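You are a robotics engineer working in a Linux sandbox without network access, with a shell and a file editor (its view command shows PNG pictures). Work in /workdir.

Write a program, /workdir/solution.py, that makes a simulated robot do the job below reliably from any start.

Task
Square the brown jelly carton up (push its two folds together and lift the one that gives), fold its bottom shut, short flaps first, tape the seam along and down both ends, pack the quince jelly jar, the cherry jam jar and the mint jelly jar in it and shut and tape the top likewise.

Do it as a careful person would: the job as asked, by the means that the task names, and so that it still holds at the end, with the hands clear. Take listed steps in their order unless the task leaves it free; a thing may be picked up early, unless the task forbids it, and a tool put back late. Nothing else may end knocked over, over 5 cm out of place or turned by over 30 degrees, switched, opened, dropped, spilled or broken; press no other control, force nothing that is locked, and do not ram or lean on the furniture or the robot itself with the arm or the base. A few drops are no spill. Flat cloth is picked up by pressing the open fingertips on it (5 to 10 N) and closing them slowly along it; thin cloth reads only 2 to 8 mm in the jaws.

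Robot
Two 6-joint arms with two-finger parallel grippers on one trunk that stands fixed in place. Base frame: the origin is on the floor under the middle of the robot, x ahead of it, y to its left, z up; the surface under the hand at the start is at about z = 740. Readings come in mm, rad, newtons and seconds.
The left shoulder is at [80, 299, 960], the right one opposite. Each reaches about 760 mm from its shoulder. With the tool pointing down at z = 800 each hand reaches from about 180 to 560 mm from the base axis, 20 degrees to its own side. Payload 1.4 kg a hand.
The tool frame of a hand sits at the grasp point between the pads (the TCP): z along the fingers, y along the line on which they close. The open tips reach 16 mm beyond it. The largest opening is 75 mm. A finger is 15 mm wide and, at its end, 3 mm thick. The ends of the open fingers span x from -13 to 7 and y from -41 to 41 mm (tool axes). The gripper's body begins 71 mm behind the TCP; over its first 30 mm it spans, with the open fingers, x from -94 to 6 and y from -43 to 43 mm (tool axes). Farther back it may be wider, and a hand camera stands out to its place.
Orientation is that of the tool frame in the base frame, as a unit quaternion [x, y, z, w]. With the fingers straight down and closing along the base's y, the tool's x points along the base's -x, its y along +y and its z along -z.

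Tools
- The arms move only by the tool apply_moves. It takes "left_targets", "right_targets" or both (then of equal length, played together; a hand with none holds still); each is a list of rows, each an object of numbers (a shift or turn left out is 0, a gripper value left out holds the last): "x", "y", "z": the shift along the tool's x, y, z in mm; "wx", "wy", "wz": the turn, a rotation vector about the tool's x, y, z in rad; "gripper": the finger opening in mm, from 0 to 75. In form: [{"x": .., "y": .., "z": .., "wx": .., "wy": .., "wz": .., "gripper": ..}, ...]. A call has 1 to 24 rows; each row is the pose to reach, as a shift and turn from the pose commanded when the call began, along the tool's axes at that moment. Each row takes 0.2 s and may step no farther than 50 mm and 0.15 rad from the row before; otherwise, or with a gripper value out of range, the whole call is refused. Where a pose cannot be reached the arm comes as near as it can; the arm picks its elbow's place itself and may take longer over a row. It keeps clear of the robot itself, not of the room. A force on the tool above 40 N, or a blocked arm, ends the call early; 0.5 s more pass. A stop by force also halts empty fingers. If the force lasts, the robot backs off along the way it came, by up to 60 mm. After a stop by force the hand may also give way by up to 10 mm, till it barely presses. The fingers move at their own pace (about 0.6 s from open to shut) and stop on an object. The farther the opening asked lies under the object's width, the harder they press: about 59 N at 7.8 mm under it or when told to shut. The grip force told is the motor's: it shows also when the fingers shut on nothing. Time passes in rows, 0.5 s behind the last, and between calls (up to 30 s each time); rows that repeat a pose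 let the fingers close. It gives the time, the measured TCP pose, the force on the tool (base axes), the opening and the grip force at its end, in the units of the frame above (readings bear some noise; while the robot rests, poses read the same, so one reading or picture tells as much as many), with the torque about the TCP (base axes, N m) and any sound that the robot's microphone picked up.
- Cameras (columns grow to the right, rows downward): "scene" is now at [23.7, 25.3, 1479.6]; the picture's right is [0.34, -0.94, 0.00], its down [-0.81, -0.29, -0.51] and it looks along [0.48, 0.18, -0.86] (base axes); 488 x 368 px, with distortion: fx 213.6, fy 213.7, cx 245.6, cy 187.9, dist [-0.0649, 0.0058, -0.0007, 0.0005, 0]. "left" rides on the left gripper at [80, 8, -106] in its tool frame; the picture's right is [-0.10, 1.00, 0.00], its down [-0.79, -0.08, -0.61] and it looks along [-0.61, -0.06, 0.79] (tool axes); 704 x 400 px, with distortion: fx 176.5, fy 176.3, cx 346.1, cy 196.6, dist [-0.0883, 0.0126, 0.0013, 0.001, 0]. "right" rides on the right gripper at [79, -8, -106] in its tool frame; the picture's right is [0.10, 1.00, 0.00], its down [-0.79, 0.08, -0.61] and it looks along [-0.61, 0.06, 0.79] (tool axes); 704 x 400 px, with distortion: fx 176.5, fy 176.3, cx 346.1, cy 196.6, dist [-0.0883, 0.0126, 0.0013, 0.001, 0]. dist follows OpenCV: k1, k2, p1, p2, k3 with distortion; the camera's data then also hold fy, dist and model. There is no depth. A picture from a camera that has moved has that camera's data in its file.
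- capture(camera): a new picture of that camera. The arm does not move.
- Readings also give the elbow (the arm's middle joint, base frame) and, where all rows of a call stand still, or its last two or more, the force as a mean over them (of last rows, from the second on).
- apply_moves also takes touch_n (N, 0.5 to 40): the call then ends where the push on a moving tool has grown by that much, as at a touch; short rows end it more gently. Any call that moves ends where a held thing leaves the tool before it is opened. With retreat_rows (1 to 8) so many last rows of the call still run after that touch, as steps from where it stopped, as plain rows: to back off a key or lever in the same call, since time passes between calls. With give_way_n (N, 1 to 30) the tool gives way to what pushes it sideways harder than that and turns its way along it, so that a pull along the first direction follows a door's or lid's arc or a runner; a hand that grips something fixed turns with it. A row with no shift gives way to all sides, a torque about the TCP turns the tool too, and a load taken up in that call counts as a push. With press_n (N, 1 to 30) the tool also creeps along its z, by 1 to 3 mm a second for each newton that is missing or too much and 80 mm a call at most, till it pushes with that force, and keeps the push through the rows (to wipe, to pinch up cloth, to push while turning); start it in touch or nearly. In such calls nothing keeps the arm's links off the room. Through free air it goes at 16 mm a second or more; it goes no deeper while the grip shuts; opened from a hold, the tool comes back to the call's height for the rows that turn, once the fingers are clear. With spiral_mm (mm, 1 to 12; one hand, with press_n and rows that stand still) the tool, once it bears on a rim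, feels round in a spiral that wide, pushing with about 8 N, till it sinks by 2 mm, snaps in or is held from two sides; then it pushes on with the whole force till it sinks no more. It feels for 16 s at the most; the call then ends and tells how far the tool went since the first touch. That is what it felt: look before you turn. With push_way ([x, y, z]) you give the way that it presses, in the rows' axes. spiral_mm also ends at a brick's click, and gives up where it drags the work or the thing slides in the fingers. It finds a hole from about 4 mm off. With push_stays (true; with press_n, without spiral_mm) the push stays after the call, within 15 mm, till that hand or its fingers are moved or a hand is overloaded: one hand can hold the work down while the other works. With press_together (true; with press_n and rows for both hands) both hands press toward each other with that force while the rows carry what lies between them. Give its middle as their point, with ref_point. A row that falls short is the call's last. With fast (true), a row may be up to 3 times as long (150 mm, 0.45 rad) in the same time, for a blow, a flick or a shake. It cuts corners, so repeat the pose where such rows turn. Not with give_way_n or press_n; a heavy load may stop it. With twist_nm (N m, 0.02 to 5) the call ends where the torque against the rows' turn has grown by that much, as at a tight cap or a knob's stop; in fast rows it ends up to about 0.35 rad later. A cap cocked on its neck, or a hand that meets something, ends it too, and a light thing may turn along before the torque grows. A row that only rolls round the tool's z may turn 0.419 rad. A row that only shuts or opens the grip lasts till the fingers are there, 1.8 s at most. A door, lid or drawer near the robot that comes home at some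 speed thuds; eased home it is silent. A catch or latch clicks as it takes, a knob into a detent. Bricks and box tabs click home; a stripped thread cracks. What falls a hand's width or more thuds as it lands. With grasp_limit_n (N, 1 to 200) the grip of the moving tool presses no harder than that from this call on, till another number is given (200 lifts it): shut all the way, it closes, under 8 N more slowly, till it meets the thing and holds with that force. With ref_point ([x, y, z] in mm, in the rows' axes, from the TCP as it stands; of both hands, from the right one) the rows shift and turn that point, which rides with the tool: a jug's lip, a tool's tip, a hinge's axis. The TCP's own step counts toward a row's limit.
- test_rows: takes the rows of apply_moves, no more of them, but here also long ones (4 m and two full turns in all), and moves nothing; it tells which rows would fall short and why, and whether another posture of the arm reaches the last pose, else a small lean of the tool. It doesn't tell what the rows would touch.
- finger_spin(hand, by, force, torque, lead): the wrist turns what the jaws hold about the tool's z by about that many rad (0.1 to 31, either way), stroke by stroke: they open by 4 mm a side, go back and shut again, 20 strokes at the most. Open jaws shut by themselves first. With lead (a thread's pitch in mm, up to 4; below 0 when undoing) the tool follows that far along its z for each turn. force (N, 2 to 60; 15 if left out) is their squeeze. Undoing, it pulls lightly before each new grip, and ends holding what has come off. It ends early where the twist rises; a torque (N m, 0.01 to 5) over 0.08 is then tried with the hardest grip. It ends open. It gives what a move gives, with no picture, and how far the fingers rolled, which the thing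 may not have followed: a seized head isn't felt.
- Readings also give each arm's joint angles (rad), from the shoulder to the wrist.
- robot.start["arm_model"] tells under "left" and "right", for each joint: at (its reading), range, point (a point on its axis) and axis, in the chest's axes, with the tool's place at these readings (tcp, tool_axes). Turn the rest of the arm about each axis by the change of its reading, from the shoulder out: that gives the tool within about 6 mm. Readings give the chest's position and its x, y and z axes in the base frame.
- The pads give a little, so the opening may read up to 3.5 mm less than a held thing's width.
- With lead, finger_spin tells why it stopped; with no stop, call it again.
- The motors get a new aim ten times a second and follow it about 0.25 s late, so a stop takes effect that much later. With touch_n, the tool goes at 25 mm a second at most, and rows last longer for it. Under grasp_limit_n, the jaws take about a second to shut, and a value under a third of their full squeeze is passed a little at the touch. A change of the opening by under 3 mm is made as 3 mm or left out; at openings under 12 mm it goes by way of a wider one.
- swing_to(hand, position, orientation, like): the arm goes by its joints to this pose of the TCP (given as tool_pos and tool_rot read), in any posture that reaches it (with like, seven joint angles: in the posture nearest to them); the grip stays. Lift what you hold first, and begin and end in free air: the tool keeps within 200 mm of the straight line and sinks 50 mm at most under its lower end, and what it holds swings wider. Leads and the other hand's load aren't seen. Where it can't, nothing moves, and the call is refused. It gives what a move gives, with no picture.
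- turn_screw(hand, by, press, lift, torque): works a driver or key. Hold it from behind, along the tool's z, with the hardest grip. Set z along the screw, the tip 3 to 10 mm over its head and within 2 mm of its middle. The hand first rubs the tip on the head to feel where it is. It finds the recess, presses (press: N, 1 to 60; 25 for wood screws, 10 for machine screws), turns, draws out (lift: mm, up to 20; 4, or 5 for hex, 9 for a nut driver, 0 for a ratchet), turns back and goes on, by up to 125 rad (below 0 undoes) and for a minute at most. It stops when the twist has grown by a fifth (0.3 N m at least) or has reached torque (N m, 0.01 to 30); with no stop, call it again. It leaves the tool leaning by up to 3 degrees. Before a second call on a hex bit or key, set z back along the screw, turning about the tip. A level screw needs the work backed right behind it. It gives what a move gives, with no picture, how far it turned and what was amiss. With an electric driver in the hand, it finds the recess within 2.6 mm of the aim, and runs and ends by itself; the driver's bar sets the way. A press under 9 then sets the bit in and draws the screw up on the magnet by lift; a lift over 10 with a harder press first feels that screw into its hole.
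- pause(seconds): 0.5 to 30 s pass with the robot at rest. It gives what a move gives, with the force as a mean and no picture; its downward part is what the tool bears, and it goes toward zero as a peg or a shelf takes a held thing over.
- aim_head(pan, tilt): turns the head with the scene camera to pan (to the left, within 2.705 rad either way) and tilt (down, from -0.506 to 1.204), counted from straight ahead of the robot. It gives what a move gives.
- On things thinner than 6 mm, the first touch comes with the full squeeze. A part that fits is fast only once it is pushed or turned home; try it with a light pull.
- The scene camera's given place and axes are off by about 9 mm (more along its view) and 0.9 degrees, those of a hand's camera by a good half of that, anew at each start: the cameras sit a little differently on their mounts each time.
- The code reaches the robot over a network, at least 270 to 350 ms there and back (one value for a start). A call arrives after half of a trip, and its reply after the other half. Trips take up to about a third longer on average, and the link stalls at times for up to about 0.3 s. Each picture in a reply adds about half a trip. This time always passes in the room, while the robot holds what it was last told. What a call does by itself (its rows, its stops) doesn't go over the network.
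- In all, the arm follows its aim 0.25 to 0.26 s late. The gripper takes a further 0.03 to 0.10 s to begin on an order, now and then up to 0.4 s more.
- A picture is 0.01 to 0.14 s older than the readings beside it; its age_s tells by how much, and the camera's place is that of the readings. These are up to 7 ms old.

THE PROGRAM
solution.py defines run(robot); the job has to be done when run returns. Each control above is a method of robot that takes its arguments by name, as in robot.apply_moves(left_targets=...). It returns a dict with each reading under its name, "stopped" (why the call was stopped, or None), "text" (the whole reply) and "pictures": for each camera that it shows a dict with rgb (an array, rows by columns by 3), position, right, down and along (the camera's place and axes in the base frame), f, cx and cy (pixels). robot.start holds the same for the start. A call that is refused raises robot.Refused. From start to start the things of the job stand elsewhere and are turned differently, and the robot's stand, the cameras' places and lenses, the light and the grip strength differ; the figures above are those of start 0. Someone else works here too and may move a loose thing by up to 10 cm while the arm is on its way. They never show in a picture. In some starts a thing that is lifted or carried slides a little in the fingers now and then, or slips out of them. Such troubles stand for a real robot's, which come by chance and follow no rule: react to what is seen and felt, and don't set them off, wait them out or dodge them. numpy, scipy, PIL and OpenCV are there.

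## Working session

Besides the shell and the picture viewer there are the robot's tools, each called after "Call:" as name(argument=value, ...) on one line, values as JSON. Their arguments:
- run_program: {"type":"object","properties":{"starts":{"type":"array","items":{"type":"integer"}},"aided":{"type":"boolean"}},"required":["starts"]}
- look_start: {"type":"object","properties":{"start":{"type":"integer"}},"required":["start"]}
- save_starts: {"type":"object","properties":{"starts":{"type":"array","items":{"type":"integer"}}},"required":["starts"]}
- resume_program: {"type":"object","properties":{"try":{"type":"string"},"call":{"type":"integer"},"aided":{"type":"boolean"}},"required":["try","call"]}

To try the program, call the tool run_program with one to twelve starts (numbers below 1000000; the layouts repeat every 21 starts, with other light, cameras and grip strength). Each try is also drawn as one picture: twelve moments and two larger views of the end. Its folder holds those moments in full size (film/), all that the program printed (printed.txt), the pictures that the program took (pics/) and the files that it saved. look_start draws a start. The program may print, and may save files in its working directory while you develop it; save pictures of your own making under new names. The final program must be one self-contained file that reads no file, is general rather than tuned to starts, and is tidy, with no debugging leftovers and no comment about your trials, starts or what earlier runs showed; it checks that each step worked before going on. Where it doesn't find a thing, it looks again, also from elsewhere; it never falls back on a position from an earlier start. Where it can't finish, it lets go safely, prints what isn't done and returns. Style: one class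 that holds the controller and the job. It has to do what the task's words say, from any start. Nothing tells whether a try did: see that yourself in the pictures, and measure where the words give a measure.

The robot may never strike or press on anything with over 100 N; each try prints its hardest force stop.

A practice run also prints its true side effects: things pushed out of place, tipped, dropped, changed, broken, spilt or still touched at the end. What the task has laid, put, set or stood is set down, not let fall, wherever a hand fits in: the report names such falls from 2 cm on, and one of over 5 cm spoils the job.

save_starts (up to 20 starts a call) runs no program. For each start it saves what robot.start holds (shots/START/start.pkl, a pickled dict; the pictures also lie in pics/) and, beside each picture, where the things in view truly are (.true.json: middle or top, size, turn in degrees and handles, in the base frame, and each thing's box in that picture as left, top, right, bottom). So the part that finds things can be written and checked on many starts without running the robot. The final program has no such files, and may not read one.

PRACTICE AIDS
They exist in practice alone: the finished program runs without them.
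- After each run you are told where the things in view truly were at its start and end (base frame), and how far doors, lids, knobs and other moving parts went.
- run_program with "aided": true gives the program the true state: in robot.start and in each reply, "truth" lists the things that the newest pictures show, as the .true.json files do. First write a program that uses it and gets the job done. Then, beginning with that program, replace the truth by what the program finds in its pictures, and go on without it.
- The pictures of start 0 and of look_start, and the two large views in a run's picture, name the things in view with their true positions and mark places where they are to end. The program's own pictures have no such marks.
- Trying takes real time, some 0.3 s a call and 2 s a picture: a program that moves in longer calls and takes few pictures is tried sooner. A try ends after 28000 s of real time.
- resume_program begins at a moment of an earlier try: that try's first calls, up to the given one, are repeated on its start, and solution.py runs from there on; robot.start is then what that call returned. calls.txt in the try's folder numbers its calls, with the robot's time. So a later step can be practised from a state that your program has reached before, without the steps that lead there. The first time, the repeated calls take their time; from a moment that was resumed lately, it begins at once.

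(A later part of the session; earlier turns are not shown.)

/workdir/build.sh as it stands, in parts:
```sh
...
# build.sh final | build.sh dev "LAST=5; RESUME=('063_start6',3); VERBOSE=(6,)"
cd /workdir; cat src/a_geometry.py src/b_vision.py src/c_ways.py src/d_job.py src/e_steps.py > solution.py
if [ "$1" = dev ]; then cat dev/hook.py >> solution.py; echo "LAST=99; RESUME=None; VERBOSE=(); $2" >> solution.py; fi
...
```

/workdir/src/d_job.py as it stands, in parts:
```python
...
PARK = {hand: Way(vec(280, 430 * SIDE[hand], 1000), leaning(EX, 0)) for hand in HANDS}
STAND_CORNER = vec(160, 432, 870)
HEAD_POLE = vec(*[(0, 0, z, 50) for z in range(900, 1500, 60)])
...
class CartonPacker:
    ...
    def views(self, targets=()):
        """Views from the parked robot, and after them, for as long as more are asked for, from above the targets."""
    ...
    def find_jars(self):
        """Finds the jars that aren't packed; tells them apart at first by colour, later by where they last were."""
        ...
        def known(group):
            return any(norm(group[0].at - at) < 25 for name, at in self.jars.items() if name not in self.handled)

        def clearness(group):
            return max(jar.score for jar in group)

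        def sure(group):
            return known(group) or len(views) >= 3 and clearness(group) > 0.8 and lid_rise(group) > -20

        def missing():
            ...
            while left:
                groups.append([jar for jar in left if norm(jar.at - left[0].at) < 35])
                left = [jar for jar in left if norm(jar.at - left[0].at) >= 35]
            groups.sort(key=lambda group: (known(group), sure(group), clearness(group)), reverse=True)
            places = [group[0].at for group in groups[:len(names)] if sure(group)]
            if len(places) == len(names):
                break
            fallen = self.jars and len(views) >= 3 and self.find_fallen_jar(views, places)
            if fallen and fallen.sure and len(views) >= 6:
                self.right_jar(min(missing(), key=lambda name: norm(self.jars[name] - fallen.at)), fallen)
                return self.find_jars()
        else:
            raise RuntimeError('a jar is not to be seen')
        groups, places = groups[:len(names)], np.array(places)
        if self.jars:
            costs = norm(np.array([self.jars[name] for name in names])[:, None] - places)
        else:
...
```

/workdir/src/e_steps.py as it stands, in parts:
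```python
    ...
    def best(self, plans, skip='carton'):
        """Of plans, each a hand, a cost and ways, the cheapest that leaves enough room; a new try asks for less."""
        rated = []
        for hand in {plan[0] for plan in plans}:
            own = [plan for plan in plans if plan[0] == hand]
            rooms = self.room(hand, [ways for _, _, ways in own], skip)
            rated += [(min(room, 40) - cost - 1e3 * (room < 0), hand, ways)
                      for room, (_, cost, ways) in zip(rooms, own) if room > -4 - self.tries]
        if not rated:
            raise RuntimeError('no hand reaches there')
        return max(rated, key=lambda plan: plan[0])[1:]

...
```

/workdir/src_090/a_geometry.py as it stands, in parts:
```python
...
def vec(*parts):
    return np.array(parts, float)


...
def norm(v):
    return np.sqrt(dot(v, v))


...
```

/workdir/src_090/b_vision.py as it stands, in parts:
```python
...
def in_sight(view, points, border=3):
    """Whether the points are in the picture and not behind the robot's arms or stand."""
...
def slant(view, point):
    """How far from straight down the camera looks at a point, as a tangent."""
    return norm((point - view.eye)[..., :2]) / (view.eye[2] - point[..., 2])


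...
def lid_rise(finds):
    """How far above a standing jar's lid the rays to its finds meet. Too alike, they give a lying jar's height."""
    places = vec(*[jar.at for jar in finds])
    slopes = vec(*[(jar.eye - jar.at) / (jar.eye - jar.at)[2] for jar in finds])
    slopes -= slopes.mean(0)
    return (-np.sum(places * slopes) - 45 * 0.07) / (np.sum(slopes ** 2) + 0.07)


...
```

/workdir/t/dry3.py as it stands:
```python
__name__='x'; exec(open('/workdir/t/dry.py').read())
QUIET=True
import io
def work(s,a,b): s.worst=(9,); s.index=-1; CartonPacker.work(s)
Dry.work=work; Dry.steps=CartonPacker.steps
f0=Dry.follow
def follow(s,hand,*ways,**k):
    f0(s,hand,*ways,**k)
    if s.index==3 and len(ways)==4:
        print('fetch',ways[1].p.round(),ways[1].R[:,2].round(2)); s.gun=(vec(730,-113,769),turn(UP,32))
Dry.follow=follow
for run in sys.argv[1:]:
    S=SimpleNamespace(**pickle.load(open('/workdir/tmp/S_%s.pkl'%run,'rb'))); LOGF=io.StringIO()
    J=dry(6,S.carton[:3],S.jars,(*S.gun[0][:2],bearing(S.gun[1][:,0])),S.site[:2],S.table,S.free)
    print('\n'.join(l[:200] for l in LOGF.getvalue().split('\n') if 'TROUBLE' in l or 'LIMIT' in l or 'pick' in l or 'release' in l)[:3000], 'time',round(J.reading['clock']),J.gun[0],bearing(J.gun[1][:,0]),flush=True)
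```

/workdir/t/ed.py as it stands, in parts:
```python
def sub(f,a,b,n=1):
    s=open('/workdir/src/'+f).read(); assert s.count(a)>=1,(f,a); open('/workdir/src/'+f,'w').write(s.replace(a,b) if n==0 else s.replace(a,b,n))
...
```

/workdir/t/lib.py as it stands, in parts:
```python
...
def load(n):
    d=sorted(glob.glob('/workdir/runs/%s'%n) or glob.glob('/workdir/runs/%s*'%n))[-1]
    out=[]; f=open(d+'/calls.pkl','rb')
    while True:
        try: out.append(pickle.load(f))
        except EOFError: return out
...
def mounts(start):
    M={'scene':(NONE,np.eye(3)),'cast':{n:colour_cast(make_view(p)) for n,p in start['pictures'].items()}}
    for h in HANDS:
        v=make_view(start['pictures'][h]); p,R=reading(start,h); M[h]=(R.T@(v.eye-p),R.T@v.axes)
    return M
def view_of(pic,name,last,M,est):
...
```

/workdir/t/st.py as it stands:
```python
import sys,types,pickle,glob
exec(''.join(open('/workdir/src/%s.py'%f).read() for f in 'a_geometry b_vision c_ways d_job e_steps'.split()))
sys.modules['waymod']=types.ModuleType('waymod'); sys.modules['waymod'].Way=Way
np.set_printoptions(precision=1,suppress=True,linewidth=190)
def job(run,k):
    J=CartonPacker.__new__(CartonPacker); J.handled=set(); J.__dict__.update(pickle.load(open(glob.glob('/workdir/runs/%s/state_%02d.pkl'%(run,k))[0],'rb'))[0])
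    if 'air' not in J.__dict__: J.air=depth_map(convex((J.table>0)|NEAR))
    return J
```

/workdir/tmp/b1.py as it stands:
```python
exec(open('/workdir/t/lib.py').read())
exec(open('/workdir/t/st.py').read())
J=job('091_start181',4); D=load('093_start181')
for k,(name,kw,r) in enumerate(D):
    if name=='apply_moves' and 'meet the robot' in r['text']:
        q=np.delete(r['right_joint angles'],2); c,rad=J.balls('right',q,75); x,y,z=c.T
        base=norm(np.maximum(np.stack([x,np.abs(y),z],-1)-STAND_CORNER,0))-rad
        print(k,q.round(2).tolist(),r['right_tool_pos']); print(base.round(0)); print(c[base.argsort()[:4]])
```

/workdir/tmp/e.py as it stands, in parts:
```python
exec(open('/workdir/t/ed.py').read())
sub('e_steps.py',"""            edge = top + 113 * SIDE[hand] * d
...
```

```bash
cd /workdir; cat > tmp/j3.py <<'E'
exec(open('/workdir/t/lib.py').read())
exec(open('/workdir/t/st.py').read())
for run in sys.argv[1:]:
    D=load(run)
    try: J=job(run if not run.startswith('093') else '091_start181',4)
    except Exception as e: print(run,e); continue
    M=mounts(D[0][2]); M['left']=J.mounts['left']; M['right']=J.mounts['right']
    last=D[0][2]; L=[]; S=[]
    for k,(name,kw,r) in enumerate(D):
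        if 'left_tool_pos' in r: last=r
        if name!='capture': continue
        jars=[t for t in r.get('truth',[]) if 'jar' in t['name']]
        lying=[t for t in jars if t['centre'][2]<772 and t['centre'][2]>750]
        if not lying: continue
        c=kw['camera']
        v=view_of(r['pictures'][c],c,last,M,J.estimate)
        for t in jars:
            for j in find_jars(v,np.array(t['centre']),80):
                if norm(j.at[:2]-t['centre'][:2])<70 and j.slant<2.3:
                    (L if t in lying else S).append((round(100*j.score),round(j.slant,2),c[0]))
    print(run,'lying',sorted(L,reverse=True)[:8],'\n   standing',sorted(S,reverse=True)[:12],flush=True)
E
timeout 500 python3 tmp/j3.py 093_start181 089_start154 089_start157 084_start118 082_start89 079_start28 079_start68
```

```text
Traceback (most recent call last):
  File "/workdir/tmp/j3.py", line 7, in <module>
    M=mounts(D[0][2]); M['left']=J.mounts['left']; M['right']=J.mounts['right']
  File "<string>", line 14, in mounts
KeyError: 'left'
```

```bash
cd /workdir; timeout 500 python3 tmp/j3.py 089_start154 089_start157 084_start118 082_start89 079_start28 079_start68
```

```text
089_start154 lying [(94, np.float64(0.47), 's'), (93, np.float64(0.47), 'r')] 
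   standing [(100, np.float64(0.58), 's'), (100, np.float64(0.58), 's'), (100, np.float64(0.57), 's'), (100, np.float64(0.57), 's'), (100, np.float64(0.19), 'r'), (99, np.float64(0.57), 's'), (98, np.float64(0.17), 'r'), (94, np.float64(0.47), 's'), (93, np.float64(0.47), 'r'), (91, np.float64(0.64), 's'), (89, np.float64(0.64), 's'), (48, np.float64(0.36), 's')]
089_start157 lying [] 
   standing [(97, np.float64(0.43), 's'), (97, np.float64(0.43), 's'), (97, np.float64(0.43), 's'), (97, np.float64(0.43), 's'), (97, np.float64(0.43), 's'), (96, np.float64(0.43), 's'), (96, np.float64(0.43), 's'), (96, np.float64(0.43), 's')]
084_start118 lying [(91, np.float64(0.82), 's'), (88, np.float64(0.91), 'l'), (88, np.float64(0.82), 's'), (72, np.float64(0.56), 'l'), (60, np.float64(0.37), 'l')] 
   standing [(100, np.float64(1.03), 'r'), (100, np.float64(1.03), 'r'), (100, np.float64(0.87), 's'), (100, np.float64(0.66), 'l'), (100, np.float64(0.57), 's'), (100, np.float64(0.57), 's'), (100, np.float64(0.57), 's'), (100, np.float64(0.57), 's'), (99, np.float64(1.11), 'l'), (99, np.float64(0.87), 's'), (99, np.float64(0.87), 's'), (99, np.float64(0.87), 's')]
082_start89 lying [(91, np.float64(0.79), 's'), (90, np.float64(0.79), 's'), (73, np.float64(0.61), 'l'), (71, np.float64(0.53), 'l'), (67, np.float64(0.78), 'l')] 
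   standing [(100, np.float64(1.37), 'l'), (100, np.float64(1.02), 's'), (100, np.float64(1.02), 's'), (100, np.float64(1.02), 's'), (100, np.float64(0.72), 'l'), (100, np.float64(0.71), 'l'), (100, np.float64(0.48), 'l'), (100, np.float64(0.47), 'l'), (99, np.float64(0.91), 's'), (99, np.float64(0.91), 's'), (99, np.float64(0.91), 's'), (99, np.float64(0.9), 's')]
079_start28 lying [] 
   standing []
079_start68 lying [(92, np.float64(0.97), 's'), (92, np.float64(0.97), 's'), (84, np.float64(1.05), 's'), (83, np.float64(1.05), 's'), (83, np.float64(1.05), 's'), (83, np.float64(1.05), 's'), (82, np.float64(1.05), 's'), (72, np.float64(1.05), 's')] 
   standing [(100, np.float64(1.81), 'r'), (100, np.float64(1.5), 'l'), (100, np.float64(1.24), 'l'), (100, np.float64(0.93), 's'), (100, np.float64(0.93), 's'), (100, np.float64(0.93), 's'), (100, np.float64(0.93), 's'), (100, np.float64(0.93), 's'), (100, np.float64(0.93), 's'), (100, np.float64(0.93), 's'), (100, np.float64(0.93), 's'), (100, np.float64(0.93), 's')]
```

```bash
cd /workdir; python3 tmp/b1.py; sed -n '/^def arm_balls/,/^def /p' src/a_geometry.py; grep -h "meet the robot" -r runs/08[2-9]*/log.txt runs/09*/log.txt | cut -c1-220 | sort | uniq -c | sort -rn | head -20; cat t/dryall.py
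```

```text
23 [-0.66, -0.11, 2.71, -0.01, 1.85, 0.33] [244.0, -483.4, 819.5]
[129.  97. 114.  80.  86.  64.  91.  50.  49.  70.  32.   5.  81. 121. 185. 238. 286. 212. 126.  30.]
[[ 188.6 -378.1  860.9]
 [  65.3 -311.1  959.6]
 [ 205.5 -405.2  885.1]
 [ 245.1 -468.4  926.8]]
44 [-0.65, -0.11, 2.71, -0.02, 1.84, 0.33] [246.6, -482.1, 818.7]
[131.  98. 116.  81.  88.  66.  93.  52.  50.  71.  34.   6.  82. 122. 185. 238. 286. 212. 126.  30.]
[[ 190.2 -377.9  860.9]
 [  65.4 -311.   959.6]
 [ 207.4 -404.8  885.1]
 [ 247.7 -467.6  926.9]]
def arm_balls(links, opening, held=()):
    """Centres and radii of balls that cover the hand, what it holds and the arm."""
    p, R, points, _ = links
    gap = opening / 2
    local = [(-3, s * gap, 7, 10) for s in (1, -1)] + [(-13, s * gap, -16, 20) for s in (1, -1)]
    local += [(-28, s * gap * 0.6, -44, 34) for s in (1, -1)] + [(-12, s * (gap * 0.8 + 6), -62, 22) for s in (1, -1)]
    local += [(-44, 0, -88, 60), (-44, 0, -130, 45), (40, 0, -104, 16), (80, 0, -106, 24), *held]
    local = np.array(local, float)
    joints = [(4, 4, 0, 50), (3, 3, 0, 55), (2, 3, 0.66, 50), (2, 3, 0.33, 55), (2, 2, 0, 65), (1, 2, 0.66, 50),
              (1, 2, 0.33, 50), (1, 1, 0, 60)]
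    limbs = np.stack([(1 - k) * points[..., a, :] + k * points[..., b, :] for a, b, k, _ in joints], -2)
    centres = np.concatenate([p[..., None, :] + carried(R[..., None, :, :], local[:, :3]), limbs], -2)
    return centres, np.r_[local[:, 3], [joint[3] for joint in joints]]


# ---------------------------------------------------------------- the carton

HALF_LENGTH, HALF_WIDTH = 111.5, 76.5       # to the walls' middles
LONG_HINGE, SHORT_HINGE, FLAP = 50.5, 46.75, 76.0
# Its own axes (along the long walls, toward the upper flaps, across) in each stance, and its middle's height.
STANCES = {'lying': (np.eye(3), None), 'stilted': (turn(EX, 90), TABLE + 126.3),
           'upright': (turn(EX, 90), TABLE + 52.2), 'on end': (turn(EY, 90), TABLE + 113)}
# Its state: x, y, heading, angle between the walls, four lower and four upper flaps (long, short, long, short).
WALL_ANGLE, LOWER_FLAPS, UPPER_FLAPS = 3, slice(4, 8), slice(8, 12)
FLAT, TOP_LAYER = 2, [2, 3, 6, 7, 10, 11]   # the walls' angle, and the panels that show, while it lies flat


def carton_middle(stance, state):
      1    !! #89 apply_moves None ["right hand out of reach, approached as far as the arm can: row 3 (row 3: the arm would meet the robot's body; short by 12.0 mm and 0.0 rad)"]
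      1    !! #110 apply_moves None ["right hand out of reach, approached as far as the arm can: row 3 (row 3: the arm would meet the robot's body; short by 12.0 mm and 0.0 rad)"]
import sys; ks=[int(a) for a in sys.argv[1:]]
__name__='x'; exec(open('/workdir/t/dry.py').read())
QUIET=True
import io
for k in ks:
    T={}
    for cam in ('scene','left','right'):
        for t in json.load(open('/workdir/shots/%d/pics/000_%s.true.json'%(k,cam)))['things']: T[t['name']]=t
    t=T['brown jelly carton inside']; flat=np.r_[(np.array(t['top'])+turn(UP,t['yaw'])@[75,44,0])[:2],t['yaw']]
    jars={n:[T[x]['centre'][:2] for x in T if x.startswith(n)] for n in SLOTS}
    g=T.get('blue tape gun') or dict(centre={1:(589,-556),3:(539,-606),9:(539,-706),8:(539,-506)}.get(k,(539,-306-100*(k%5))),yaw=10)
    if not g or not all(jars.values()): print(k,'missing',jars,g); continue
    jars={n:v[0] for n,v in jars.items()}
    print('#### %d'%k,flat,jars,g['centre'],g['yaw'])
    LOGF=io.StringIO()
    J=dry(k,flat,jars,(*g['centre'][:2],g['yaw']))
    open('/workdir/tmp/dry%d.txt'%k,'w').write(LOGF.getvalue())
    print('\n'.join(l[:200] for l in LOGF.getvalue().split('\n') if 'TROUBLE' in l or 'LIMIT' in l or 'release' in l and 'width 52' in l and float(l.split()[5].strip('[]'))<800) if 0 else '\n'.join(l[:200] for l in LOGF.getvalue().split('\n') if 'TROUBLE' in l or 'LIMIT' in l), 'time',round(J.reading['clock']),flush=True)
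```

```bash
cd /workdir; cat > tmp/e1.py <<'E'
exec(open('/workdir/t/ed.py').read())
sub('d_job.py','STAND_CORNER = vec(160, 432, 870)','STAND_CORNER = vec(173, 432, 870)')
sub('d_job.py','''            return known(group) or len(views) >= 3 and clearness(group) > 0.8 and lid_rise(group) > -20
''','''            from_above = any(jar.score > 0.9 and jar.slant < 0.6 for jar in group)
            return known(group) or len(views) >= 3 and (from_above or clearness(group) > 0.8 and lid_rise(group) > -20)

        def close_looks(at):
            return sum(view.name != 'scene' and slant(view, at) < 1 and in_sight(view, at) for view in views[3:])
''')
sub('d_job.py','''            if fallen and fallen.sure and len(views) >= 6:''','''            if fallen and fallen.sure and close_looks(fallen.at) >= 2:''')
sub('e_steps.py','''            rated += [(min(room, 40) - cost - 1e3 * (room < 0), hand, ways)
                      for room, (_, cost, ways) in zip(rooms, own) if room > -4 - self.tries]''','''            rated += [(min(room, 40) - cost - 1e3 * (room < 0) + self.random.uniform(0, 3 * self.tries), hand, ways)
                      for room, (_, cost, ways) in zip(rooms, own) if room > -4 - self.tries]''')
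sub('e_steps.py','''        """Of plans, each a hand, a cost and ways, the cheapest that leaves enough room; a new try asks for less."""''','''        """Of plans, each a hand, a cost and ways, the cheapest that leaves enough room; new tries are less choosy."""''')
E
python3 tmp/e1.py; sed -n '/^def in_sight/,/^def plan_view/p;/^def slant/,/^def jar_c/p' src/b_vision.py; ./build.sh dev; (timeout 400 python3 t/dryall.py 6 12 2 > tmp/da.txt 2>&1 &) ; timeout 400 python3 t/dryall.py 4 9 13; sleep 5; cat tmp/da.txt
```

```text
def in_sight(view, points, border=3):
    """Whether the points are in the picture and not behind the robot's arms or stand."""
    centres, radii = view.balls
    rays, offsets = unit(points - view.eye), centres - view.eye
    depth = rays @ offsets.T
    hidden = (dot(offsets, offsets) - depth ** 2 < radii ** 2) & (depth > 0)
    hidden &= depth - radii < norm(points - view.eye)[..., None]
    share = np.clip((900 - points[..., 2]) / np.maximum(view.eye[2] - points[..., 2], 1), 0, 1)
    clear = points[..., 0] + share * (view.eye[0] - points[..., 0]) > 160
    return in_picture(view, project(view, points), border) & clear & ~hidden.any(-1)


def plan_view(middle, half, cell, z):
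def slant(view, point):
    """How far from straight down the camera looks at a point, as a tangent."""
    return norm((point - view.eye)[..., :2]) / (view.eye[2] - point[..., 2])


def jar_colours(view):
2358 solution.py
#### 4 [ 488.5   81.2 -124. ] {'quince': [346.0, 211.0], 'cherry': [486.0, 344.0], 'mint': [514.0, -170.0]} (539, -706) 10
stand (array([ 460., -620.,  769.]), np.float64(30.0))
 time 804
#### 9 [ 511.  -286.4 -127. ] {'quince': [501.0, 48.0], 'cherry': [308.0, -180.0], 'mint': [299.0, -549.0]} (539, -706) 10
stand (array([ 460., -620.,  769.]), np.float64(30.0))
 time 795
#### 13 [ 465.5  105.5 -126. ] {'quince': [332.0, 233.0], 'cherry': [479.0, 371.0], 'mint': [362.0, -189.0]} (539, -606) 10
stand (array([ 520., -580.,  769.]), np.float64(30.0))
 time 797
#### 6 [ 459.5  -47.4 -104. ] {'quince': [517.0, 249.0], 'cherry': [635.0, -6.0], 'mint': [336.0, -267.0]} [539.0, -406.0, 769.0] 10.0
stand (array([ 460., -520.,  769.]), np.float64(30.0))
 time 780
#### 12 [452.4 -10.1 163. ] {'quince': [760.0, 237.0], 'cherry': [544.0, 261.0], 'mint': [490.0, -302.0]} (539, -506) 10
stand (array([ 500., -520.,  769.]), np.float64(45.0))
 time 803
#### 2 [505.1 133.4 -62. ] {'quince': [328.0, 112.0], 'cherry': [430.0, 440.0], 'mint': [641.0, -50.0]} (539, -506) 10
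stand (array([ 500., -520.,  769.]), np.float64(45.0))
 time 793
```

```bash
cd /workdir; cat > tmp/j4.py <<'E'
exec(open('/workdir/t/lib.py').read())
exec(open('/workdir/t/st.py').read())
for run in sys.argv[1:]:
    D=load(run); J=job(run,4)
    M=mounts(D[0][2]); M['left']=J.mounts['left']; M['right']=J.mounts['right']
    last=D[0][2]; L=[]
    for k,(name,kw,r) in enumerate(D):
        if 'left_tool_pos' in r: last=r
        if name!='capture': continue
        jars=[t for t in r.get('truth',[]) if 'jar' in t['name']]
        lying=[t for t in jars if t['centre'][2]<772 and t['centre'][2]>750]
        c=kw['camera']
        if not lying or c=='scene': continue
        v=view_of(r['pictures'][c],c,last,M,J.estimate)
        at=np.array(lying[0]['centre'],float)
        L.append((k,c[0],round(float(slant(v,at)),2),bool(in_sight(v,at))))
    print(run,at if L else '',L,flush=True)
E
timeout 500 python3 tmp/j4.py 089_start154 084_start118 082_start89 079_start68; python3 t/dry3.py 077_start2 | tail -5
```

```text
089_start154 [411. -23. 770.] [(456, 'r', 0.38, True), (520, 'r', 2.11, False), (529, 'r', 1.37, False)]
084_start118 [417. 470. 767.] [(83, 'l', 0.62, True), (85, 'r', 2.4, True), (88, 'l', 0.95, True), (92, 'l', 0.97, True), (109, 'l', 0.65, True), (111, 'r', 2.74, True), (114, 'l', 0.44, True), (119, 'l', 0.99, True)]
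082_start89 [440. 420. 767.] [(120, 'l', 1.05, False), (122, 'r', 2.75, True), (125, 'l', 0.85, True), (130, 'l', 0.81, True), (146, 'l', 0.71, True), (148, 'r', 2.64, True), (151, 'l', 0.67, True), (156, 'l', 0.82, True)]
079_start68 [544. 570. 767.] [(120, 'l', 0.85, False), (122, 'r', 2.77, True), (126, 'l', 0.35, True), (131, 'l', 0.6, True), (147, 'l', 0.91, False), (149, 'r', 3.04, True), (152, 'l', 0.36, True), (157, 'l', 0.87, True), (189, 'r', 10.14, True), (205, 'l', 1.44, False), (208, 'l', 1.66, False), (212, 'l', 0.87, False), (216, 'l', 2.4, False), (219, 'l', 2.22, False), (222, 'l', 3.52, False), (225, 'l', 2.65, True), (232, 'r', 3.14, True), (235, 'r', 3.73, False), (238, 'r', 3.78, True), (242, 'r', 3.44, False), (245, 'r', 2.4, False), (249, 'r', 2.49, False), (252, 'r', 5.3, True), (335, 'r', 4.74, False), (344, 'r', 2.96, True), (377, 'l', 1.41, False), (381, 'r', 3.71, True), (412, 'l', 1.14, False), (428, 'l', 2.02, True), (434, 'l', 0.45, True), (446, 'l', 1.07, True), (448, 'r', 3.17, True), (452, 'l', 0.46, True), (464, 'l', 1.08, True), (466, 'r', 3.17, True), (470, 'l', 0.45, True), (482, 'l', 1.07, True), (484, 'r', 3.17, True), (488, 'l', 0.48, True)]
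  #244 release left [349.  38. 811.] width 52
  #300 pick right [ 544.  -232.8  764. ] z [0.09, 0.33, -0.94] | 
  #332 release right [ 544.  -232.8  764. ] width 22
  #342 pick right [ 524.6 -305.3  764. ] z [0.18, 0.68, -0.71] | 
  #348 release right [ 697.3 -153.   764. ] width 22 time 808 [785.1 -62.2 769. ] 38.0
```

```bash
cd /workdir; sed -i "s/slant(view, at) < 1 and in_sight/slant(view, at) < 1.15 and in_sight/" src/d_job.py; ./build.sh final; awk 'length>120' solution.py | wc -l; rm -rf src_094; cp -r src src_094
```

```text
2194 solution.py
0
```

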